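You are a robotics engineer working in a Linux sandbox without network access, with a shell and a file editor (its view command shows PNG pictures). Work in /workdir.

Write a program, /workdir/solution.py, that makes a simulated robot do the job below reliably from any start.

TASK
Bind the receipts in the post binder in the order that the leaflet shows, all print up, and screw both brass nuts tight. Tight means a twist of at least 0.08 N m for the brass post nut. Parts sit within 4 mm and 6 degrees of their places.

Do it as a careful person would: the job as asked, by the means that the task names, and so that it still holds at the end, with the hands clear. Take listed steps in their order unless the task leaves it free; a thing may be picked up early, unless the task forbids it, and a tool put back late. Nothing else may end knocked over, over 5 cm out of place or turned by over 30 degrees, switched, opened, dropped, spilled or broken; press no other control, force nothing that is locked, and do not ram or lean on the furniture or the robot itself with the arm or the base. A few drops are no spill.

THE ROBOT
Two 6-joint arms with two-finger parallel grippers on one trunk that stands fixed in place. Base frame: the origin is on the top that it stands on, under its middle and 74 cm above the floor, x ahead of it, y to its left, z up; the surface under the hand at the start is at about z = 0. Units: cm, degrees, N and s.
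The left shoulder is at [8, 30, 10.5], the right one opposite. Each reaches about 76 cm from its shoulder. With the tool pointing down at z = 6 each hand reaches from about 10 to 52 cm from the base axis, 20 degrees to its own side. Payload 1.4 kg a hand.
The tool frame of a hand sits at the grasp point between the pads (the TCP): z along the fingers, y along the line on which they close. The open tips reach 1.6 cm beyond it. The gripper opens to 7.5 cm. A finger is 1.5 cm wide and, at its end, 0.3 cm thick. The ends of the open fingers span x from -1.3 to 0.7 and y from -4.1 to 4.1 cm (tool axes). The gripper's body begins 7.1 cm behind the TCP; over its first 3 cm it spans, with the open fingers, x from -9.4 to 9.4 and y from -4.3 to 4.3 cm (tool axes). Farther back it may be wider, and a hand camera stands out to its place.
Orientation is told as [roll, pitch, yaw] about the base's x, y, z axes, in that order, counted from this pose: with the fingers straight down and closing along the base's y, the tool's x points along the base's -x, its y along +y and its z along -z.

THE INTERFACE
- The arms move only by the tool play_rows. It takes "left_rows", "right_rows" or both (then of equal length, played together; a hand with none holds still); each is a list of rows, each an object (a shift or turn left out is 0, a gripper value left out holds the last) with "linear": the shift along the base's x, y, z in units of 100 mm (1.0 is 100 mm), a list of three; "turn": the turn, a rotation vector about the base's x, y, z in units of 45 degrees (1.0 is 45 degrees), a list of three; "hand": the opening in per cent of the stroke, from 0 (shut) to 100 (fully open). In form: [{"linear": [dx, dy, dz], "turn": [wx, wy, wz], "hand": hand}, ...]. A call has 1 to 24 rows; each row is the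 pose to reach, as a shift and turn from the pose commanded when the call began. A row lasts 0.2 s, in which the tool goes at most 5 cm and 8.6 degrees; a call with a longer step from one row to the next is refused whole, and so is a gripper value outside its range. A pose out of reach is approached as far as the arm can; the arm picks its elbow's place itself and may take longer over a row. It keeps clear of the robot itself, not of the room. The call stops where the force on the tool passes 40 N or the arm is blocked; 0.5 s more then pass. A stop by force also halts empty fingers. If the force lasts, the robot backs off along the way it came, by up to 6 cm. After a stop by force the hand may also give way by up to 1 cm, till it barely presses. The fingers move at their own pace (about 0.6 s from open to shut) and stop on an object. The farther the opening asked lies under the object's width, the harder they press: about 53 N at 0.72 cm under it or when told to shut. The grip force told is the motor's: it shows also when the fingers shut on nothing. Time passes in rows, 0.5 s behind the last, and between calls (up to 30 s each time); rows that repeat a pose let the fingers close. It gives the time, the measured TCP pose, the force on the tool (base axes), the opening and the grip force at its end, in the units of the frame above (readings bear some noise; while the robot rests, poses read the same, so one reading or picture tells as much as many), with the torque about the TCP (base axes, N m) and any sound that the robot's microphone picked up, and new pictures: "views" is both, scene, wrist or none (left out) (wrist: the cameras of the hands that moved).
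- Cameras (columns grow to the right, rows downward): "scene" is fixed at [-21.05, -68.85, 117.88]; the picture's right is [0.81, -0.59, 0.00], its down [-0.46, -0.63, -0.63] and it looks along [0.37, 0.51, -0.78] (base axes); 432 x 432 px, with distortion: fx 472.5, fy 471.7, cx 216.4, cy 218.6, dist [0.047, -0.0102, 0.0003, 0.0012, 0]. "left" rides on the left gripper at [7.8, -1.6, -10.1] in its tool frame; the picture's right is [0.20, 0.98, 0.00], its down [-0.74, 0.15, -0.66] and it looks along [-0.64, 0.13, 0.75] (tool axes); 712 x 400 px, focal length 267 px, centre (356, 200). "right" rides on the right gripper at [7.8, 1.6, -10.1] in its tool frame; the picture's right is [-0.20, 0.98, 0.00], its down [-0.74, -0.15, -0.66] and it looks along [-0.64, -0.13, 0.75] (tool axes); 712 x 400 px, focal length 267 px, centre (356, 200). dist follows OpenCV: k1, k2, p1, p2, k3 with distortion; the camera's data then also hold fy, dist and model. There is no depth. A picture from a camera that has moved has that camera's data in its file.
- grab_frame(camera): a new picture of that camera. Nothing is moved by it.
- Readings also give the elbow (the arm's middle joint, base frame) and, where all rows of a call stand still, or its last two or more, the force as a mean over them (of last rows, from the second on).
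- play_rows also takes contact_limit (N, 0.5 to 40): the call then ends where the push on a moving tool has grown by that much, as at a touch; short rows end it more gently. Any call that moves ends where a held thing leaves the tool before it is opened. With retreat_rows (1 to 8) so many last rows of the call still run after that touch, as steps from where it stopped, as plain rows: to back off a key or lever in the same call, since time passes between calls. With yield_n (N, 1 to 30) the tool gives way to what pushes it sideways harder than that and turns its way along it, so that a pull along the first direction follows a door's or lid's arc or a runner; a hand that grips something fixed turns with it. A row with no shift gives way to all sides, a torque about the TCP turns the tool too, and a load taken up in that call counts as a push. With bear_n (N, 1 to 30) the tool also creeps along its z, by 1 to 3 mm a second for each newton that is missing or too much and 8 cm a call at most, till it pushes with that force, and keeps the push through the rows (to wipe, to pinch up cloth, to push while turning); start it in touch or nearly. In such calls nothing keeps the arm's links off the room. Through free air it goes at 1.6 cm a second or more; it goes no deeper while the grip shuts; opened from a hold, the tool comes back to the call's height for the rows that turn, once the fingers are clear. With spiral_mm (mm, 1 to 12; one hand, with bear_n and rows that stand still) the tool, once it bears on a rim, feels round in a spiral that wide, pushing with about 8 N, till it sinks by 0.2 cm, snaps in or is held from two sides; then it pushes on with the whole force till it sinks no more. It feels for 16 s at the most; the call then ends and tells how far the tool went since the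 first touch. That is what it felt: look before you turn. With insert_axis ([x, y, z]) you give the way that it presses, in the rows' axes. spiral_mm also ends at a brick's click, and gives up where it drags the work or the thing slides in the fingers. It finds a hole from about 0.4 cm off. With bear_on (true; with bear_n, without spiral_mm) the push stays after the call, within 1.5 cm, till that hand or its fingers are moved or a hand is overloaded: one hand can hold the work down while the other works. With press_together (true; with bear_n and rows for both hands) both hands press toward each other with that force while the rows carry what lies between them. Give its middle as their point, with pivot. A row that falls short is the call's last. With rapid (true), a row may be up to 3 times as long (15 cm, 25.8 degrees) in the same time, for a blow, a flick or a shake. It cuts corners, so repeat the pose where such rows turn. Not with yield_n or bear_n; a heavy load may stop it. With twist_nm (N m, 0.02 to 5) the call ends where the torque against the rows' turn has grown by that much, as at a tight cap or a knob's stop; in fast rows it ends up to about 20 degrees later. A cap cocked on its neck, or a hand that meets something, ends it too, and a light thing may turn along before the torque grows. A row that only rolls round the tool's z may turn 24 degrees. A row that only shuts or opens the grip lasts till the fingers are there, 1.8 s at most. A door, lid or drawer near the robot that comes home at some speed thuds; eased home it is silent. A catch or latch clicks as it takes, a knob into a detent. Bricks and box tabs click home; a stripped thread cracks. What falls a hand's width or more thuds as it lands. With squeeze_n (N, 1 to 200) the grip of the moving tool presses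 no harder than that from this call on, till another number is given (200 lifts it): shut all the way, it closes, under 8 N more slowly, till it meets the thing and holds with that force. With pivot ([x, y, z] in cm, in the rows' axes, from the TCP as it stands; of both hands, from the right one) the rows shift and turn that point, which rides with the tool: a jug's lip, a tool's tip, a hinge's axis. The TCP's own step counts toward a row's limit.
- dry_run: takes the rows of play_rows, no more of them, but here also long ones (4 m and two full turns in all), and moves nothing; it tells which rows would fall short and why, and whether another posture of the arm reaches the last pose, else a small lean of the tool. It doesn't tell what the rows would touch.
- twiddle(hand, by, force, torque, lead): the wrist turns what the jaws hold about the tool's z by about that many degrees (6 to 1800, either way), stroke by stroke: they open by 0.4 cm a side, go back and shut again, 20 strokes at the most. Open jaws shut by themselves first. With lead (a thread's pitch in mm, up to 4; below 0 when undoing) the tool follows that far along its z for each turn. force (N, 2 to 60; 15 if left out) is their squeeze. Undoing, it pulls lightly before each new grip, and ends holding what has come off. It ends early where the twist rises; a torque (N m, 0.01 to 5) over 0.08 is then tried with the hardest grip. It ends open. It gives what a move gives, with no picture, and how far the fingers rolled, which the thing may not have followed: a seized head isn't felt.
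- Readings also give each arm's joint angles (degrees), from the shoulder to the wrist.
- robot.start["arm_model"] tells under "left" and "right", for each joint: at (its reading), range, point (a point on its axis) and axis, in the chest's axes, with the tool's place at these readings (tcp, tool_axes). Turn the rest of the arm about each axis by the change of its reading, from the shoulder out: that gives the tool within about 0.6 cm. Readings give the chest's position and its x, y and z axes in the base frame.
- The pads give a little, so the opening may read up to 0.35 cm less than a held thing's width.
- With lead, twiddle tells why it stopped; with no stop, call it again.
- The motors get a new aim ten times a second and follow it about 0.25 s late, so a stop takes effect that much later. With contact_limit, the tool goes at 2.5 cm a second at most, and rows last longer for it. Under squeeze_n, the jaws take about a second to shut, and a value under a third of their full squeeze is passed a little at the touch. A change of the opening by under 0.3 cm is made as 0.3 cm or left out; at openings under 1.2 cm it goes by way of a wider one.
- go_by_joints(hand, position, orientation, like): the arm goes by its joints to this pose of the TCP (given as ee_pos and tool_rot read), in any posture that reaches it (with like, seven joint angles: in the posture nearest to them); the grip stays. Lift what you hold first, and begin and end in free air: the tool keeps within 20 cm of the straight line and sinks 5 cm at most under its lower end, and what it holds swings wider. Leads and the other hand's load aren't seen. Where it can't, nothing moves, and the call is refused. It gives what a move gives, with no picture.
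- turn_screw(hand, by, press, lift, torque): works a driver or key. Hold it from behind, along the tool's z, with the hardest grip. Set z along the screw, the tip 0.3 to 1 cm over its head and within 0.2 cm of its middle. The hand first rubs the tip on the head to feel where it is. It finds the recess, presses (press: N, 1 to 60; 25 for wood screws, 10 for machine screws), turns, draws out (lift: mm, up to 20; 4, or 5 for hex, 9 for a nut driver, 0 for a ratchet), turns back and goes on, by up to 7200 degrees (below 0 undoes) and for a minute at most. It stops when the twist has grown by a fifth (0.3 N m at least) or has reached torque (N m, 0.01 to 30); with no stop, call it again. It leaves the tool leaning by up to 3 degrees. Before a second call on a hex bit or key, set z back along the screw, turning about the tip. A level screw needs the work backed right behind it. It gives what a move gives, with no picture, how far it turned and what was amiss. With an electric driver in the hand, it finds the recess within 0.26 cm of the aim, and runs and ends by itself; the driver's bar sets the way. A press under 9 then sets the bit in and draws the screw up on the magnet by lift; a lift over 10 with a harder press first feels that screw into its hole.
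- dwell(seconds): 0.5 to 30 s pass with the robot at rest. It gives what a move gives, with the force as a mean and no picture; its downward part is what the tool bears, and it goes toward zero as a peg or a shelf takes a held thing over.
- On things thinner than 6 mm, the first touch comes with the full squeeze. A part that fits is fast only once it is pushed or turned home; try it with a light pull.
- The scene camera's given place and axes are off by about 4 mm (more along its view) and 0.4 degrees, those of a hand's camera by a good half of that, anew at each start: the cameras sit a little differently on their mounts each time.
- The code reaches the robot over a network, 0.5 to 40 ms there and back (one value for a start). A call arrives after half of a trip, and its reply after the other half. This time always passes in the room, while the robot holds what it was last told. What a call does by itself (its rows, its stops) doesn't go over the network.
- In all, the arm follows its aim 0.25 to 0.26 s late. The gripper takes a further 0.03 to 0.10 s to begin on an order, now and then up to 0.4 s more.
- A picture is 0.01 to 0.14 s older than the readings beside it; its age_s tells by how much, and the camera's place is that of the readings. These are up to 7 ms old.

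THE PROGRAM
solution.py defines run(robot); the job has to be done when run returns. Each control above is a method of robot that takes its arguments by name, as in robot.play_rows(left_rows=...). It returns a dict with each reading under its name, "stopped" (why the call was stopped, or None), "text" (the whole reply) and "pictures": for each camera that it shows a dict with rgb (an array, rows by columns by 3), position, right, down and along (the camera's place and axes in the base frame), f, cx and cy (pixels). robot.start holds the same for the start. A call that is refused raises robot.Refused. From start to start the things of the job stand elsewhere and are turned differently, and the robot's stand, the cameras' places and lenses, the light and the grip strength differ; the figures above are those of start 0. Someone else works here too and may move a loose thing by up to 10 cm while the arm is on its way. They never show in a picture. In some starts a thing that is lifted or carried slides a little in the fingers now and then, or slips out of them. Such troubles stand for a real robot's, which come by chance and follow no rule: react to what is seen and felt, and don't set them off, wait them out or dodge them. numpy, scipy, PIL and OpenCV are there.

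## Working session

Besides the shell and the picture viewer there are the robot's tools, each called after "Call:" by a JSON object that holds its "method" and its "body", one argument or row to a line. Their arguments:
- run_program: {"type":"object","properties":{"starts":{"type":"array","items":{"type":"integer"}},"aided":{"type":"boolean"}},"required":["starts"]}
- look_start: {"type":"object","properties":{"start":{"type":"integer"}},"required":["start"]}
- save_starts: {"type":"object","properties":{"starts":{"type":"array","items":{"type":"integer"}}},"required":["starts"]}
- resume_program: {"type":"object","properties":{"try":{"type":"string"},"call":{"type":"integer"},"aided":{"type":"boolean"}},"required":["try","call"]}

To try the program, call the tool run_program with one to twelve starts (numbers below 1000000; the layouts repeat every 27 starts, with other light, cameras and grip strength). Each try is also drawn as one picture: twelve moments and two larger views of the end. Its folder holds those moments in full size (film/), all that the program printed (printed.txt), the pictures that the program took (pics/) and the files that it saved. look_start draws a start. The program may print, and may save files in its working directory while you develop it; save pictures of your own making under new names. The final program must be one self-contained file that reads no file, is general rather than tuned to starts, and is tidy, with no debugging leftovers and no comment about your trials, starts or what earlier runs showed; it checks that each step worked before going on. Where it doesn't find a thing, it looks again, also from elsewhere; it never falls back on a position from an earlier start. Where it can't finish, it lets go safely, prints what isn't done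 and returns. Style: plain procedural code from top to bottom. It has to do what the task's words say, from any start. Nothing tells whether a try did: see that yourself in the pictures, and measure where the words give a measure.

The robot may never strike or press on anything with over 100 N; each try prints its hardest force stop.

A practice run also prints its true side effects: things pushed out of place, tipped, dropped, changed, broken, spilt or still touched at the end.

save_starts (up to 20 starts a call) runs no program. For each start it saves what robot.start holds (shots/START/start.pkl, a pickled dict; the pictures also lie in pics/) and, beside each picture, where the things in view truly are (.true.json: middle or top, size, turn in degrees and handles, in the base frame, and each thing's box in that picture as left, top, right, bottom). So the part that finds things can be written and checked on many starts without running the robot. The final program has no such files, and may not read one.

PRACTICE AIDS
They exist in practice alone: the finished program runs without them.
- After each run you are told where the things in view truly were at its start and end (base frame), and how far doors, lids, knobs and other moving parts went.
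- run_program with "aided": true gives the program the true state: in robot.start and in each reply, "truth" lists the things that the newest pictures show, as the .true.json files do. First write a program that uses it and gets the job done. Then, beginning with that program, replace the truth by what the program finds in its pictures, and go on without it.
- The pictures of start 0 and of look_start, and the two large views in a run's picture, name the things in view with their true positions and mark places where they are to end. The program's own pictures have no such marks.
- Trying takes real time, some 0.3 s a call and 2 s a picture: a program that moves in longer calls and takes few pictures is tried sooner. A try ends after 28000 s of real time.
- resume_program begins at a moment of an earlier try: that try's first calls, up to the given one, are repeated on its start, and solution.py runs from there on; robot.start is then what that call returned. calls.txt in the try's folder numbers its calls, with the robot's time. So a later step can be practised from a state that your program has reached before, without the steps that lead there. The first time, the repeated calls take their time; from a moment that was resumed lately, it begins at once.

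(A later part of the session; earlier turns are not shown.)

```bash
cd /workdir; cat src/b_vision.py
```

```text
# ---------------------------------------------------------------- the things

ORDER = ["green", "orange", "blue", "red", "yellow"]  # from the bottom up, each card under its bundle
REST_TOP = 1.3
POST_TOP = 8.3
POSTS = np.array([[-4.0, 1.7, 0.0], [4.0, 1.7, 0.0]])

# A thing's frame lies on its top face, midway between its holes, with x along it.
# Depth is how far the fingertips reach below that face; spins are the turns that leave the thing alike.
SHAPES = {
    "board": dict(size=(15.6, 6.8, 0.7), colour="maroon", holes=[], middle=0.7),
    "bundle": dict(size=(13.0, 5.6, 0.9), colour="paper", holes=POSTS, depth=0.7),
    "cover": dict(size=(13.6, 5.6, 0.5), colour="maroon", holes=POSTS, depth=0.55),
    "strip": dict(size=(11.0, 1.6, 0.5), colour="steel", holes=POSTS * [1, 0, 0], depth=0.55, spins=(0, 180)),
    "nut": dict(size=(2.2, 2.2, 1.3), colour="brass", holes=[], depth=0.75, side=0.8, spins=range(0, 360, 20)),
}
for number, colour in enumerate(ORDER):
    SHAPES[colour + " card"] = dict(size=(13.0, 5.6, 0.2), colour=colour, holes=POSTS, depth=0.5, tab=2.2 - 1.1 * number)
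for shape in SHAPES.values():
    shape.setdefault("middle", 0.0)
    shape.setdefault("spins", (0,))

# Colours as log(red / green), log(blue / green).
WOOD = np.array([0.23, -0.24])
HUES = dict(paper=(0.01, -0.04), red=(0.92, -0.05), orange=(0.56, -0.66), yellow=(0.15, -0.92), green=(-0.6, -0.58),
            blue=(-0.3, 0.6), maroon=(0.4, 0.03))
METALS = dict(steel=(0.01, -0.02), brass=(0.25, -0.85))

# The outlines of the two fingers in the right hand's picture, shut and open.
FINGER_OUTLINES = np.array([
    [[(349, 163), (355, 180), (366, 317), (486, 313), (503, 350), (503, 400), (263, 400), (263, 354), (284, 283)],
     [(277, 175), (288, 193), (298, 327), (342, 327), (355, 360), (355, 400), (139, 400), (139, 364), (178, 293)]],
    [[(352, 163), (367, 200), (430, 282), (437, 312), (440, 366), (440, 400), (350, 400), (350, 340), (347, 175)],
     [(431, 148), (463, 182), (577, 265), (598, 293), (548, 366), (555, 400), (466, 400), (464, 340), (428, 160)]]])


# ---------------------------------------------------------------- seeing

def clear_of_fingers(hand, width):
    covered = np.zeros((400, 712), np.uint8)
    for shut, wide in FINGER_OUTLINES:
        cv2.fillPoly(covered, [np.int32(shut + (wide - shut) * width / 7.5)], 1)
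    cv2.fillPoly(covered, [np.int32([(195, 374), (500, 349), (520, 400), (195, 400)])], 1)
    covered = cv2.dilate(covered, cv2.getStructuringElement(cv2.MORPH_ELLIPSE, (15, 15)))
    covered[:3] = covered[-3:] = covered[:, :3] = covered[:, -3:] = 1
    return np.float32(1 - (covered if hand == "right" else covered[:, ::-1]))


def make_view(hand, picture):
    arm = arms[hand]
    smooth = cv2.GaussianBlur(np.float32(picture["rgb"]), (0, 0), 0.6)
    logs = np.log(smooth + 10)
    hue = logs[..., [0, 2]] - logs[..., [1]]
    overexposed = np.clip((smooth[..., 0] - 243) / 8, 0, 1) * np.clip((0.8 - smooth[..., 2] / smooth[..., 0]) / 0.1, 0, 1)
    hue[..., 0] += overexposed * np.clip((245 - smooth[..., 1]) / 150, 0, 0.25)
    wooden = np.linalg.norm(hue - WOOD, axis=2)[::8, ::8] < 0.15
    if wooden.mean() > 0.1:
        hue -= np.float32(np.median(hue[::8, ::8][wooden], axis=0) - WOOD)
    wooden = np.float32(wooden) + 1e-3
    wood_light = cv2.GaussianBlur(logs[::8, ::8, 2] * wooden, (0, 0), 7) / cv2.GaussianBlur(wooden, (0, 0), 7)
    return dict(hand=hand, rgb=smooth, hue=hue, light=logs[..., 2] - cv2.resize(wood_light, (712, 400)),
                clear=clear_of_fingers(hand, arm["width"]), q=arm["q"], pose=tool_pose(hand) @ arm["mount"],
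                focal=picture["f"], centre=np.array([picture["cx"], picture["cy"]]))


def look(hand):
    arm = arms[hand]
    travel = np.abs(arm["q"] - arm["seen_at"]).max()
    arm["doubt"] = arm["doubt"] + np.eye(6) * (0.007 * travel) ** 2
    arm["seen_at"] = arm["q"]
    return make_view(hand, room["robot"].grab_frame(camera=hand)["pictures"][hand])


def pixels(view, points):
    local = carry(inverse(view["pose"]), points)
    return local[..., :2] / np.maximum(local[..., 2:], 1e-3) * view["focal"] + view["centre"]


def sample(image, at):
    grid = np.float32(np.clip(at, -9, 999)).reshape(-1, at.shape[-2], 2)
    values = cv2.remap(image, grid, None, cv2.INTER_LINEAR)
    return values.reshape(at.shape[:-1] + image.shape[2:])


def likeness(view, colour):
    """For each pixel, from 0 to 1, how much more it looks like this colour than like the table."""
    if colour not in view:
        axis = {**HUES, **METALS}[colour] - WOOD
        along = (view["hue"] - WOOD) @ axis / (axis @ axis)
        across = np.abs((view["hue"] - WOOD) @ [axis[1], -axis[0]]) / (axis @ axis)
        like = np.clip(1.3 * along, 0, 1) * np.clip(2 - 2.5 * across / np.maximum(along, 0.6), 0, 1)
        if colour == "paper":
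            like *= np.clip(view["light"] / 0.4 + 0.2, 0, 1)
        view[colour] = np.float32(like)
    return view[colour]


def masks_of(shape, yaw, cell):
    """Templates of a thing's face and of the margin round it, seen from above."""
    length, width, _ = shape["size"]
    count = int(np.hypot(length + 2, width + 2) / 2 / cell)
    steps = np.arange(-count, count + 1) * cell
    x, y = carry(turn(z=-yaw), np.dstack([*np.meshgrid(steps, steps), np.zeros((len(steps),) * 2)])).T[:2]
    x, y = x.T, y.T
    outside = np.maximum(np.abs(x) - length / 2, np.abs(y) - width / 2)
    if shape["colour"] == "brass":
        outside = np.hypot(x, y) - length / 2
    face, margin = outside < -0.1, (outside > 0.2) & (outside < 1.1)
    if shape["colour"] == "paper":
        face &= np.abs(x) > 1.8
    return np.float32(face / face.sum()), np.float32(margin / margin.sum())


def candidates(view, shape, top, middle, reach, most=4, cell=0.45):
    """Rough poses at which a thing of this shape may lie with its top at this height, the best first."""
    steps = np.arange(-reach - 8, reach + 8, cell)
    grid = np.dstack([*np.meshgrid(middle[0] + steps, middle[1] + steps), np.full((len(steps),) * 2, top)])
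    at = pixels(view, grid)
    rays = grid - view["pose"][:3, 3]
    seen = sample(view["clear"], at) * (np.linalg.norm(rays[..., :2], axis=2) < -2.3 * rays[..., 2])
    seen = np.float32(seen)
    like = sample(likeness(view, shape["colour"]), at) * seen
    if shape["colour"] == "brass":
        like = np.maximum(like, sample(np.float32(np.clip(view["light"] / 0.3 - 0.7, 0, 1)), at) * seen)
    best, best_yaw = np.zeros_like(like), np.zeros_like(like)
    for yaw in [0] if shape["colour"] == "brass" else range(0, 180, 10):
        face, margin = masks_of(shape, yaw, cell)
        face_seen, margin_seen, on_face, on_margin = (cv2.filter2D(image, -1, mask, borderType=cv2.BORDER_CONSTANT)
                                                      for image in (seen, like) for mask in (face, margin))
        contrast = on_face / (face_seen + 0.01) - 1.3 * on_margin / (margin_seen + 0.01)
        score = contrast * np.clip(face_seen / 0.7, 0, 1)
        best_yaw[score > best] = yaw
        best = np.maximum(best, score)
    best[np.abs(grid[..., :2] - middle[:2]).max(axis=2) > reach] = 0
    found = []
    while len(found) < most and best.max() > 0.25:
        peak = np.unravel_index(best.argmax(), best.shape)
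        found.append(lying(*grid[peak], best_yaw[peak]) @ shift(x=-shape["middle"]))
        best[np.linalg.norm(grid - grid[peak], axis=2) < shape["size"][1] * 0.9] = 0
    return found


def circle(middle, radius, count):
    angles = np.linspace(0, 2 * np.pi, count, endpoint=False)
    outward = np.c_[np.cos(angles), np.sin(angles), np.zeros(count)]
    return middle + radius * outward, outward


def outline(shape, eye, edges):
    """Points on a thing's edges, with their outward directions: of its "face", of its whole "body" as seen from eye, or "both"."""
    length, width, height = shape["size"]
    if shape["colour"] == "brass":
        points, outward = circle(np.zeros(3), length / 2, 32)
    else:
        points, outward = [], []
        for sign in (-1, 1):
            for x in np.arange(-length / 2 + 0.4, length / 2 - 0.3, 0.3):
                if shape["colour"] != "paper" or abs(x) > 1.9:
                    points.append([x + shape["middle"], sign * width / 2, 0])
                    outward.append([0, sign, 0])
            for y in np.linspace(0.3 - width / 2, width / 2 - 0.3, int(width / 0.25)):
                if sign < 0 or abs(y - shape.get("tab", 99)) > 0.8:
                    points.append([sign * length / 2 + shape["middle"], y, 0])
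                    outward.append([sign, 0, 0])
        points, outward = np.array(points), np.array(outward, float)
    faces_eye = ((eye - points) * outward).sum(axis=1) > 0
    lower = points - [0, 0, shape.get("side", height)] * faces_eye[:, None]
    if edges == "both":
        apart = faces_eye & (np.linalg.norm(np.cross(points - eye, lower - eye), axis=1) > 0.011 * ((points - eye) ** 2).sum(axis=1))
        return np.vstack([points, lower[apart]]), np.vstack([outward, outward[apart]])
    return lower if edges == "body" else points, outward


def hole_rims(shape):
    rims = [circle(hole, 0.33, 14) for hole in shape["holes"]]
    return np.vstack([rim[0] for rim in rims]), -np.vstack([rim[1] for rim in rims])


def find_edges(view, pose, points, outward, reach, image, signed):
    """Searches across each edge point for the step in the image: where it is, which way is across, and how strong."""
    at = pixels(view, carry(pose, points))
    sideways = np.cross(outward, np.where(np.abs(outward[:, 2:]) < 0.5, [0, 0, 1], [1, 0, 0]))
    tangent = pixels(view, carry(pose, points + 0.02 * sideways)) - at
    across = tangent[:, ::-1] * [1, -1] / (np.linalg.norm(tangent, axis=1, keepdims=True) + 1e-9)
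    across *= np.sign(((pixels(view, carry(pose, points + 0.02 * outward)) - at) * across).sum(axis=1, keepdims=True))
    window = 5 if signed else 3
    steps = np.arange(-2 * reach - window, 2 * reach + window + 1) / 2
    lines = at[:, None] + steps[None, :, None] * across[:, None]
    along = across[:, None, ::-1] * [1, -1]
    profile = np.atleast_3d(sum(sample(image, lines + k * along) for k in (-1, 0, 1)) / 3)
    sums = np.cumsum(np.pad(profile, ((0, 0), (1, 0), (0, 0))), axis=1)
    k = np.arange(window, len(steps) - window)
    fall = (sums[:, k] - sums[:, k - window] - sums[:, k + window + 1] + sums[:, k + 1]) / window
    response = fall[..., 0] if signed else np.linalg.norm(fall, axis=2)
    peak = (response * (1 - 0.4 * (steps[k] / reach) ** 2)).argmax(axis=1)
    rows, inner = np.arange(len(at)), np.clip(peak, 1, len(k) - 2)
    before, strength, after = response[rows, inner - 1], response[rows, inner], response[rows, inner + 1]
    offset = steps[k][inner] + 0.25 * np.clip((before - after) / np.minimum(before - 2 * strength + after, -1e-6), -2, 2)
    seen = sample(view["clear"], at[None])[0] > 0.99
    return at + offset[:, None] * across, across, strength * (peak == inner) * seen, seen


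def solve(residuals, step, spread, rounds=3, scale=0.5):
    """Robust least squares in pixels, with a prior of this spread on the unknowns.  Gives them and their covariance."""
    prior = np.diag(1 / np.square(spread))
    for _ in range(rounds):
        value, jacobian = slopes(residuals, step)
        weighted = jacobian.T / (1 + (value / scale) ** 2)
        covariance = np.linalg.inv(weighted @ jacobian + prior)
        step = step - covariance @ (weighted @ value + prior @ step)
    return step, covariance


def fit_edges(view, shape, guess, spread, reaches, rough_edges, fine_edges):
    step = np.zeros(6)
    for number, reach in enumerate([*reaches, 3, 2, 2]):
        rough = number < len(reaches)
        pose = guess @ nudge(step)
        points, outward = outline(shape, carry(inverse(pose), view["pose"][:3, 3]), rough_edges if rough else fine_edges)
        if rough:
            image, least = view["light"] if shape["colour"] == "paper" else likeness(view, shape["colour"]), 0.25
        else:
            image, least = view["rgb"], 7
            if len(shape["holes"]):
                points, outward = (np.vstack(pair) for pair in zip((points, outward), hole_rims(shape)))
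        edges, across, strength, seen = find_edges(view, pose, points, outward, reach, image, rough)
        good = strength > least

        def residuals(trial):
            return ((pixels(view, carry(guess @ nudge(trial), points[good])) - edges[good]) * across[good]).sum(axis=1)

        step, covariance = solve(residuals, step, spread, scale=reach / 4)
    agreeing = (np.abs(residuals(step)) < 0.9).sum()
    return dict(pose=guess @ nudge(step), covariance=covariance, agree=agreeing / max(seen.sum(), 1), seen=seen.mean())


def fit(view, shape, guess, spread, reaches=(12, 8, 5)):
    """Fits a thing's outline to the picture.  Gives its pose, how much of the outline agrees, and how much is in view."""
    if shape["colour"] in ORDER + ["maroon"]:
        return fit_edges(view, shape, guess, spread, reaches, "body", "body")
    fits = [fit_edges(view, shape, guess, spread, reaches, edges, "both") for edges in ("face", "body")]
    return max(fits, key=lambda found: found["agree"])


def spot(view, image, pose, middle, radius):
    """The mean of an image over a disc on a thing's face, or None if that is hidden."""
    points = np.vstack([circle(np.array(middle), radius * part, 8)[0] for part in (0.5, 1)])
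    at = pixels(view, carry(pose, points))[None]
    return sample(image, at)[0].mean(axis=0) if sample(view["clear"], at).min() > 0.99 else None


def hole_contrast(view, pose, holes):
    """How plainly holes show at those of these places that are in view."""
    contrasts = []
    for hole in holes:
        inside = spot(view, view["rgb"], pose, hole, 0.16)
        rim = sample(view["rgb"], pixels(view, carry(pose, circle(hole, 0.62, 12)[0]))[None])[0]
        if inside is not None:
            contrasts.append(np.percentile(np.linalg.norm(np.log((rim + 10) / (inside + 10)), axis=1), 25))
    return np.mean(contrasts) if contrasts else 0.0


def stud_glint(view, binder):
    """How plainly both studs gleam above a board at this pose."""
    if "glint" not in view:
        view["glint"] = cv2.dilate(cv2.morphologyEx(view["light"], cv2.MORPH_TOPHAT, np.ones((11, 11))), np.ones((11, 11)))
    at = pixels(view, carry(binder, POSTS + [0, 0, POST_TOP - 0.9]))[None]
    return (sample(view["glint"], at) * sample(view["clear"], at)).min()


def shows_colour(view, shape, pose, halves=2):
    """Whether so many halves of a thing's face are in view, and none has a wrong colour."""
    length, width, _ = shape["size"]
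    choices, colours = {**HUES, None: WOOD}, []
    for sign in (-1, 1):
        points = [[sign * x * length + shape["middle"], y * width, 0] for x in (0.2, 0.28, 0.36, 0.44) for y in (-0.35, -0.1, 0.1, 0.4)]
        at = pixels(view, carry(pose, points))[None]
        hues = sample(view["hue"], at)[0][sample(view["clear"], at)[0] > 0.99]
        if len(hues) >= 3:
            colours.append(min(choices, key=lambda name: np.linalg.norm(np.median(hues, axis=0) - choices[name])))
    return len(colours) >= halves and set(colours) == {shape["colour"]}


def band_colour(view, pose):
    """The colour of a bundle's band, or None if it is hidden.  The yellow band may look as pale as the paper."""
    hues = [spot(view, view["hue"], pose, (0, y, 0), 0.6) for y in (-2, -1, 0, 1, 2)]
    hues = [hue for hue in hues if hue is not None]
    if not hues:
        return None
    hue = np.median(hues, axis=0) - HUES["paper"]
    if np.linalg.norm(hue) < 0.15:
        return "yellow"
    return max(ORDER, key=lambda colour: hue @ HUES[colour] / np.linalg.norm(HUES[colour]))


def learn_offsets(view, found, top):
    """Corrects the arm's joint offsets by a thing that is known to lie level with its top at this height."""
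    hand = view["hand"]
    arm = arms[hand]
    in_camera = inverse(view["pose"]) @ found["pose"]

    def unevenness(change):
        pose = forward(hand, view["q"] + change[:6]) @ arm["mount"] @ in_camera @ nudge(change[6:])
        return np.array([pose[2, 3] - top, np.degrees(pose[2, 0]), np.degrees(pose[2, 1])])

    error, jacobian = slopes(unevenness, np.r_[arm["offset"], np.zeros(6)])
    by_joint, by_fit = jacobian[:, :6], jacobian[:, 6:]
    noise = by_fit @ found["covariance"] @ by_fit.T + by_joint * SLACK ** 2 @ by_joint.T + np.diag([0.1, 0.3, 0.3]) ** 2
    weight = np.linalg.inv(by_joint @ arm["doubt"] @ by_joint.T + noise)
    if error @ weight @ error > 20:
        return False
    gain = arm["doubt"] @ by_joint.T @ weight
    arm["offset"] = arm["offset"] - gain @ error
    arm["doubt"] = arm["doubt"] - gain @ by_joint @ arm["doubt"]
    view["pose"] = forward(hand, view["q"] + arm["offset"]) @ arm["mount"]
    found["pose"] = view["pose"] @ in_camera
    return True
```

```bash
cd /workdir; cat src/c_find.py src/d_plan.py
```

```text
# ---------------------------------------------------------------- finding things

STACK = [colour + kind for colour in ORDER for kind in (" card", " bundle")] + ["cover", "strip"]
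NUTS = ["first nut", "second nut"]
METAL_KINDS = ("nut", "strip")
LEAFLET_FOOT, LEAFLET_HALF = 54.0, 22.0  # the leaflet stands behind the binder and leans away from it
RIGHT_END, LEFT_END = -54.0, 50.0  # this job's part of the table, counted from the binder

things = {}  # the poses of the loose things whose places are known, and of the board
bound = []  # the things that are on the posts, from the bottom up


def kind_of(name):
    return name if name in SHAPES else name.split()[-1]


def shape_of(name):
    return SHAPES[kind_of(name)]


def lying_heights(kind):
    """The heights at which a thing's top may be, the likelier first."""
    height = SHAPES[kind]["size"][2]
    return [height] if kind in ("board", "bundle", "nut") else [height + REST_TOP, height]


def turned_round(shape, pose):
    return pose @ shift(x=shape["middle"]) @ turn(z=180) @ shift(x=-shape["middle"])


def marks(view, kind, pose):
    """How plainly the holes or studs that tell a thing's way round show at this pose."""
    if kind == "board":
        return stud_glint(view, pose)
    return hole_contrast(view, pose, [np.zeros(3)] if kind == "nut" else SHAPES[kind]["holes"])


def recognise(view, kind, guess, expected=False):
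    """Fits a thing of this kind near a rough pose, or gives None.  Of a thing that is expected there, less need be in view."""
    shape = SHAPES[kind]
    painted = shape["colour"] in HUES
    if painted and not shows_colour(view, shape, guess, 1):
        return None
    spread = {"nut": [1, 1, 0.2, 1, 1, 0.1], "strip": [1, 1, 0.7, 1, 3, 5]}.get(kind, [1, 1, 1, 4, 4, 5])
    found = fit(view, shape, guess, spread)
    other = turned_round(shape, found["pose"])
    if painted and marks(view, kind, other) > max(marks(view, kind, found["pose"]), 0.4):
        found = fit(view, shape, other, spread, (4,))
    if found["agree"] < 0.78 or found["seen"] < (0.45 if expected else 0.6) or marks(view, kind, found["pose"]) < (0.25 if expected else 0.4):
        return None
    return found if not painted or shows_colour(view, shape, found["pose"], 1 if expected else 2) else None


def in_work_area(point):
    """Whether a point lies on the part of the table that belongs to this job, in front of the leaflet."""
    if "middle" not in room:
        return point[0] > 0
    aside = point[1] - room["middle"]
    return 0 < point[0] < (LEAFLET_FOOT if abs(aside) < LEAFLET_HALF - 3 else 72) and RIGHT_END < aside < LEFT_END


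def is_taken(pose, name=None):
    """Whether another thing is known to lie at this pose."""
    return any(apart(pose, place) < (2.0 if other in NUTS else 3.0) for other, place in things.items() if other != name)


def name_for(view, kind, found):
    """Which of the job's things a sighting is, or None."""
    if kind == "bundle":
        colour = band_colour(view, found["pose"])
        return colour and colour + " bundle"
    if kind == "nut":
        if is_taken(found["pose"]) or any(apart(found["pose"], place) < 2.5 for place in room["no nut"]):
            return None
        return next((name for name in NUTS if name in missing()), None)
    return kind


def lose(name, place):
    things.pop(name, None)
    room["lost at"][name] = place[:2, 3]


def missing():
    return [name for name in ["board"] + STACK + NUTS if name not in things and name not in bound]


def take_stock(view):
    """Notes where those things lie that the picture shows and whose places are not known, and where one seems to lie."""
    middle = view["pose"][:3, 3] + 22 * view["pose"][:3, 2]
    for kind in dict.fromkeys(kind_of(name) for name in missing()):
        top = lying_heights(kind)[0]
        for guess in candidates(view, SHAPES[kind], top, middle, 26, 2 if "card" in kind else 5):
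            if not in_work_area(guess[:3, 3]) or "board" in things and apart(guess, things["board"]) < 4:
                continue
            found = recognise(view, kind, guess)
            if found is None:
                if kind not in METAL_KINDS and shows_colour(view, SHAPES[kind], guess, 1):
                    room["hints"].append((kind, guess))
                continue
            name = name_for(view, kind, found)
            if name not in missing():
                continue
            if kind not in METAL_KINDS and name not in room["moved"]:
                learn_offsets(view, found, top)
            things[name] = levelled(found["pose"], top)
            if name == "board":
                room.setdefault("middle", things[name][1, 3])
                if "cover" in things and apart(things["cover"], things[name]) < 4:
                    del things["cover"]
            elif top > REST_TOP and name not in room["moved"]:
                room["rests"].setdefault(name, things[name])


def find_again(view, name, radius):
    """The pose of a thing that the picture shows near where it was last seen, or None."""
    kind, last = kind_of(name), things[name]
    top = last[2, 3]
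    for guess in [last] + sorted(candidates(view, SHAPES[kind], top, last[:3, 3], radius), key=lambda pose: apart(pose, last)):
        if kind != "nut" and abs(wrap(yaw_of(guess) - yaw_of(last))) > 90:
            guess = turned_round(SHAPES[kind], guess)
        found = recognise(view, kind, guess, expected=apart(guess, last) < 3.5)
        if found is None or is_taken(found["pose"], name) or kind == "bundle" and name_for(view, kind, found) != name:
            continue
        if kind == "nut":
            return levelled(found["pose"], top)
        top = min(lying_heights(kind), key=lambda height: abs(height - found["pose"][2, 3]) - 0.5 * (abs(height - top) < 0.5))
        learn_offsets(view, found, top)
        return levelled(found["pose"], found["pose"][2, 3])
    return None


# ---------------------------------------------------------------- ways through the room

BOARD_TOP = SHAPES["board"]["size"][2]
CRUISE = 13.5
FINGERS = np.array([(x, y, z) for x in (-1, 0.6) for y in (-3.9, -2, 0, 2, 3.9) for z in (FINGER_END, -2.5)])
PALM = np.array([(x, y, -7.1) for x in (-9.4, -6, -3, 0, 3) for y in (-4.3, 0, 4.3)]
                + [(x, y, z) for x, z in ((9.4, -8.7), (10.8, -10.4), (6.2, -11.5)) for y in (-3.8, 0, 3.8)])
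BODY = np.vstack([FINGERS, PALM])
PILLARS = [(6, 30, 7.4, 17), (6, -30, 7.4, 17), (0, 0, 6.0, 200)]  # the robot's own shoulders and trunk: x, y, radius, height


def shoulder_of(hand):
    return np.array([6.0, 30 * SIDE[hand]])


def other_than(hand):
    return "left" if hand == "right" else "right"


def bearing_of(hand, point):
    """The direction of a point from a shoulder, and its distance."""
    x, y = point[:2] - shoulder_of(hand)
    return np.degrees(np.arctan2(y, x)), np.hypot(x, y)


def nearest_hand(point):
    return min(SIDE, key=lambda hand: abs(bearing_of(hand, point)[1] - 24))


def stack_height():
    """The height of what is on the posts, above the board."""
    return sum(shape_of(name)["size"][2] for name in bound if name not in NUTS)


def footprint(name):
    length, width, height = shape_of(name)["size"]
    ends = (-length / 2, length / 2 + 1.4 * ("card" in name))
    return np.array([(x, y, -height) for x in np.linspace(*ends, 7) for y in (-width / 2, 0, width / 2)])


def gap_to(points, pose, name):
    """How far, seen from above, a set of points, or each of many, is from a thing."""
    shape = shape_of(name)
    local = carry(inverse(pose), points)[..., :2] - [shape["middle"], 0]
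    return (np.abs(local) - np.array(shape["size"][:2]) / 2).max(axis=-1).min(axis=-1)


def is_clear(points, floor=-1.0, at_binder=False):
    """Whether a set of points, or each of many, keeps off the table, the robot's trunk, the leaflets and the binder."""
    x, y, z = np.moveaxis(points, -1, 0)
    hit = z < floor
    for middle_x, middle_y, radius, height in PILLARS:
        hit |= (np.hypot(x - middle_x, y - middle_y) < radius) & (z < height)
    aside = y - room["middle"] if "middle" in room else 0
    hit |= ((np.abs(aside) < LEAFLET_HALF) | (aside < RIGHT_END - 3) | (aside > LEFT_END + 5)) & (x > LEAFLET_FOOT - 0.5 + z / 2)
    if "board" in things and not at_binder:
        along, across, up = np.moveaxis(carry(inverse(things["board"]), points), -1, 0)
        margin = 0.3 if floor < 0 else 2.5
        hit |= (np.abs(along - 0.7) < 7.3 + margin) & (np.abs(across) < 2.8 + margin) & (up < stack_height() + 1)
        hit |= (np.hypot(np.abs(along) - 4, across - 1.7) < 1.7 + margin) & (up < POST_TOP + 0.3)
    return ~hit.any(axis=-1)


def leaned(hand, pose):
    """The pose, with the fingers tilted away from the shoulder as far as it takes to reach it; or None."""
    outward = bearing_of(hand, pose[:3, 3])[0]
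    for lean in range(0, 42, 2):
        tilted = turn(z=outward) @ turn(y=-lean) @ turn(z=-outward) @ pose
        tilted[:3, 3] = pose[:3, 3]
        if leeway(joints_for(hand, tilted)) > 1.5:
            return tilted
    return None


def raised(hand, q, height, furthest):
    """Joint readings for the tool at this height above where it is at q, drawn in as far as need be."""
    pose = forward(hand, q + arms[hand]["offset"])
    outward = pose[:2, 3] - shoulder_of(hand)
    radius = np.linalg.norm(outward)
    for inward in np.arange(max(radius - furthest, 0), 45, 2.0):
        higher = leaned(hand, shift(*-outward / radius * inward, max(height - pose[2, 3], 0)) @ pose)
        if higher is not None and np.linalg.norm(turn_of(higher @ inverse(pose))) < 5 + inward:
            return joints_for(hand, higher)
    return q


def travel(hand, pose, opening=None):
    """Takes the tool to a pose in free air, by the lowest way that keeps it and what it holds clear of things."""
    arm = arms[hand]
    first, last = arm["q"], reach(hand, pose)
    points = BODY if arm["holds"] is None else np.vstack([BODY, carry(arm["grasped"], footprint(arm["holds"]))])
    up, down = (raised(hand, q, CRUISE, 99) for q in (first, last))
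    out, back = (raised(hand, q, CRUISE + 1, 30) for q in (first, last))
    ways = []
    for stops in ([], [down], [up], [up, down], [up, out, back, down]):
        corners = [first, *stops, last]
        path = [q for a, b in zip(corners, corners[1:]) if np.abs(a - b).max() > 0.01 for q in joint_line(hand, a, b)]
        ways.append((sum(not is_clear(carry(forward(hand, q + arm["offset"]), points), floor=2.8) for q in path[1:-2]), path))
    if not follow(hand, min(ways, key=lambda way: way[0])[1], opening):
        raise Trouble("a move was stopped")


def facing(hand, bearing, radius, height, lean=0):
    """The pose with the tool at this bearing and distance from the shoulder."""
    return shift(*shoulder_of(hand), height) @ turn(z=bearing) @ shift(x=radius) @ turn(y=-lean) @ DOWN


def make_way_for(hand):
    """Moves the other arm aside."""
    other = other_than(hand)
    beside = SIDE[other] * room.get("middle", 0) + 25
    aside = leaned(other, facing(other, SIDE[other] * np.clip(np.degrees(np.arctan2(beside, 19)), 0, 70), 19, 13))
    if np.linalg.norm((tool_pose(other) - aside)[:3, 3]) > 5:
        travel(other, aside)


def look_at(hand, point, height=1.0):
    """Takes a picture from where a point at this height shows best, just short of the shut fingers."""
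    bearing, choices = bearing_of(hand, point)[0], []
    for radius in range(16, 56, 2):
        pose = leaned(hand, facing(hand, bearing, radius, 12.5 + height / 5, -10 * (radius < 18)))
        if pose is not None and (radius == 16 or is_clear(carry(shift(x=2) @ pose, BODY))):
            _, down, along = carry(inverse(pose @ arms[hand]["mount"]), [*point[:2], height])
            choices.append((abs(np.degrees(np.arctan2(down, along)) + 19), pose))
    make_way_for(hand)
    travel(hand, min(choices, key=lambda choice: choice[0])[1], opening=0)
    return look(hand)


def likely_place(name):
    """Where to look first: where a thing was lost, else on its side of the binder."""
    aside = 0 if name in ("board", "strip") else -24 if kind_of(name) in ("bundle", "nut") else 28
    return room["lost at"].get(name, np.array([36, room.get("middle", 0) + aside]))


def survey(wanted, most=30):
    """Looks over the table, at the most promising places first, until it is known where these things are."""
    visited = []
    for _ in range(most):
        sought = [name for name in missing() if name in wanted]
        if not sought:
            return
        kinds = [kind_of(name) for name in sought]
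        hints = [pose[:2, 3] for kind, pose in room["hints"] if kind in kinds
                 and all(gap_to(pose[None, :3, 3], place, name) > 0.5 for name, place in things.items())]
        grid = [np.array([x, room.get("middle", 0) + y]) for x in (15, 30, 45, 58) for y in range(-45, 46, 15)]
        places = [(place, 0) for place in grid] + [(place, 25) for place in hints]
        places += [(room["lost at"][name], 40) for name in sought if name in room["lost at"]]
        choices = []
        for place, promise in places:
            gaps = np.linalg.norm(np.reshape(visited, (-1, 2)) - place, axis=1)
            if in_work_area(place) and not (gaps < 5).any():
                far = min(np.linalg.norm(place - likely_place(name)) for name in sought)
                choices.append((0.7 * far + np.maximum(24 - gaps, 0).sum() - promise, place))
        if not choices:
            return
        visited.append(min(choices, key=lambda choice: choice[0])[1])
        room["hints"] = [hint for hint in room["hints"] if np.linalg.norm(hint[1][:2, 3] - visited[-1]) > 5]
        take_stock(look_at(nearest_hand(visited[-1]), visited[-1]))


# ---------------------------------------------------------------- choosing a grip

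LEANS = (0, 8, 16, 24, 32, 38, 42, -10, -20)
RELAY = 16  # what laying a thing down on its way costs, in the units of strain


def opening_for(name):
    return min(shape_of(name)["size"][1] + 2.4, 7.5)


def grip_on(name, spin, lean, along=0.0):
    """The tool's pose in a thing's frame.  It leans about the line on which the fingers close."""
    depth = shape_of(name)["depth"] - (0 if name in NUTS else 0.75 * abs(np.sin(np.radians(lean))))
    return shift(along, 0, -depth) @ turn(z=spin) @ turn(y=-lean) @ DOWN @ shift(-FINGER_MIDDLE, 0, -FINGER_END)


def spins_for(name):
    """The ways round in which the hand can take a thing, as far as they differ."""
    return (0, 180) if len(shape_of(name)["spins"]) == 1 else (0,)


def alike(name, poses):
    """For a pose, or for each of many, the poses in which a thing looks the same."""
    return poses[..., None, :, :] @ np.array([turn(z=spin) for spin in shape_of(name)["spins"]])


def strain(hand, name, poses, grip, lifts=(0, 3), at_binder=False, least=3.0):
    """How awkward a thing is to hold with this grip at each of these poses and so far above them; infinite if it can't be."""
    tools = poses @ grip
    room_left = np.min([leeway(joints_for(hand, shift(z=lift) @ tools)) for lift in lifts], axis=0)
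    cost = 60 / np.clip(room_left, 1, 20) + np.abs(joints_for(hand, tools)[..., 5]) / 50
    reach_out = opening_for(name) / 2 + 0.3
    palm = carry_each(tools, PALM)
    possible = (room_left > least) & is_clear(palm, at_binder=at_binder)
    possible &= is_clear(carry_each(tools, FINGERS * [1, reach_out / 3.9, 1]), at_binder=at_binder)
    if not at_binder:
        tips = carry_each(tools, [(x, y, FINGER_END) for x in (-1, 0.6) for y in (-reach_out, reach_out)])
        gap = np.min([gap_to(tips, things[other], other) for other in things if other != name], axis=0)
        cost += 60 * np.clip(0.6 - gap, 0, 1) + 8 * np.maximum(3.5 - palm[..., 2].min(axis=-1), 0)
    return np.where(possible, cost, np.inf)


def easiest(hand, name, pose, grip, **options):
    """The least strain of a grip among the poses that are like this one, and that pose."""
    poses = alike(name, pose)
    costs = strain(hand, name, poses, grip, **options)
    return costs.min(), poses[costs.argmin()]


def setbacks(name, hand, grip):
    """What it costs that a grip has failed before."""
    return 12 * sum(failed[:2] == (name, hand) and np.allclose(failed[2], grip) for failed in room["failed"])


def seat_of(name):
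    """A thing's pose in the binder's frame when it has gone down the posts; a nut's when it starts on its stud."""
    if name in NUTS:
        return shift(*POSTS[NUTS.index(name)]) @ shift(z=POST_TOP - BOARD_TOP + 0.85)
    return shift(0, 1.7 * (name == "strip"), stack_height() + shape_of(name)["size"][2])


def rise_to_tips(name):
    """How far above its seat a thing is when it touches the tips of the studs."""
    return POST_TOP - BOARD_TOP + shape_of(name)["size"][2] - seat_of(name)[2, 3]


def grips_for_binder(name):
    """The grips with which a hand can put a thing on the posts: cost, hand, grip and the thing's pose on the binder."""
    choices = []
    for hand in SIDE:
        binder = arms[hand].get("binder", things["board"])
        for spin in spins_for(name):
            for lean in LEANS:
                grip = grip_on(name, spin, lean)
                cost, pose = easiest(hand, name, binder @ seat_of(name), grip, lifts=(0.3, rise_to_tips(name) + 1.6), at_binder=True, least=4)
                if cost < np.inf:
                    choices.append((cost + abs(lean) / 2 + lean ** 2 / 40 + setbacks(name, hand, grip), hand, grip, inverse(binder) @ pose))
    return sorted(choices, key=lambda choice: choice[0])


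def grips_for_moving(name):
    """The grips with which a hand can lift a thing from where it lies: cost, hand and grip.  A far one may be taken askew."""
    length, width, _ = shape_of(name)["size"]
    alongs = (0,) if name in NUTS else np.array([0, -0.2, 0.2, -0.37, 0.37]) * length
    for skews in (0,), (-12, 12) if width > 5 else ():
        choices = []
        for hand, spin in itertools.product(SIDE, spins_for(name)):
            grips = [(abs(lean) / 3 + 2 * abs(along) + abs(skew) / 2, grip_on(name, spin + skew, lean, along))
                     for lean, along, skew in itertools.product(LEANS, alongs, skews)]
            grips = [(cost + easiest(hand, name, things[name], grip)[0] + setbacks(name, hand, grip), hand, grip) for cost, grip in grips]
            choices += [choice for choice in sorted(grips, key=lambda choice: choice[0])[:4] if choice[0] < np.inf]
        if choices:
            break
    return choices


def free_spots(name, near):
    """Poses on the bare table where a thing could be laid down, and for each the cost of its narrowness and its distance from a point."""
    others = [(pose, other) for other, pose in things.items() if other != name] + [(pose, "cover") for pose in room["rests"].values()]
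    yaws = range(0, 360 // len(shape_of(name)["spins"]), 20)
    spots = np.array([shift(x, room["middle"] + y, shape_of(name)["size"][2]) for x in range(12, 51, 2) for y in range(-48, 21, 2)])
    spots = (spots[:, None] @ np.array([turn(z=yaw) for yaw in yaws])).reshape(-1, 4, 4)
    points = carry_each(spots, footprint(name))
    gap = np.min([gap_to(points, *other) for other in others], axis=0)
    free = is_clear(points) & (gap > 1.4) & (points[..., 0].min(axis=-1) > 9) & (points[..., 0].max(axis=-1) < LEAFLET_FOOT - 2)
    return spots[free], 4 * np.maximum(4.5 - gap[free], 0) + 0.1 * np.linalg.norm(spots[free, :2, 3] - near, axis=1)


def plan_relay(name, binder_grips):
    """The cost, hand, grip and spot with which to move a thing on its way to the binder.  The cost is infinite if there is none."""
    spots, narrowness = free_spots(name, things[name][:2, 3])

    def holding(hand, grip, least):
        return strain(hand, name, alike(name, spots), grip, least=least)

    onward = narrowness + np.min([cost + holding(hand, grip, 6).min(axis=1) for cost, hand, grip, _ in binder_grips[:5]], axis=0)
    plain = [holding(hand, grip_on(name, spin, lean), 6).min(axis=1) for hand in SIDE for spin in spins_for(name) for lean in (0, 16)]
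    again = np.min([costs + (costs + onward).min(initial=np.inf) for costs in plain], axis=0)
    onward = np.minimum(onward, narrowness + again + RELAY)
    best = (np.inf, None, None, None)
    for cost, hand, grip in grips_for_moving(name) if len(spots) else []:
        costs = cost + holding(hand, grip, 4) + onward[:, None] + RELAY
        best = min(best, (costs.min(), hand, grip, alike(name, spots).reshape(-1, 4, 4)[costs.argmin()]), key=lambda plan: plan[0])
    return best


def plan_binding(name, binder_grips):
    """The cost, hand, grip and seat with which to put a thing straight on the posts."""
    plans = [(cost + easiest(hand, name, things[name], grip)[0], hand, grip, seat) for cost, hand, grip, seat in binder_grips]
    return min(plans, key=lambda plan: plan[0])
```

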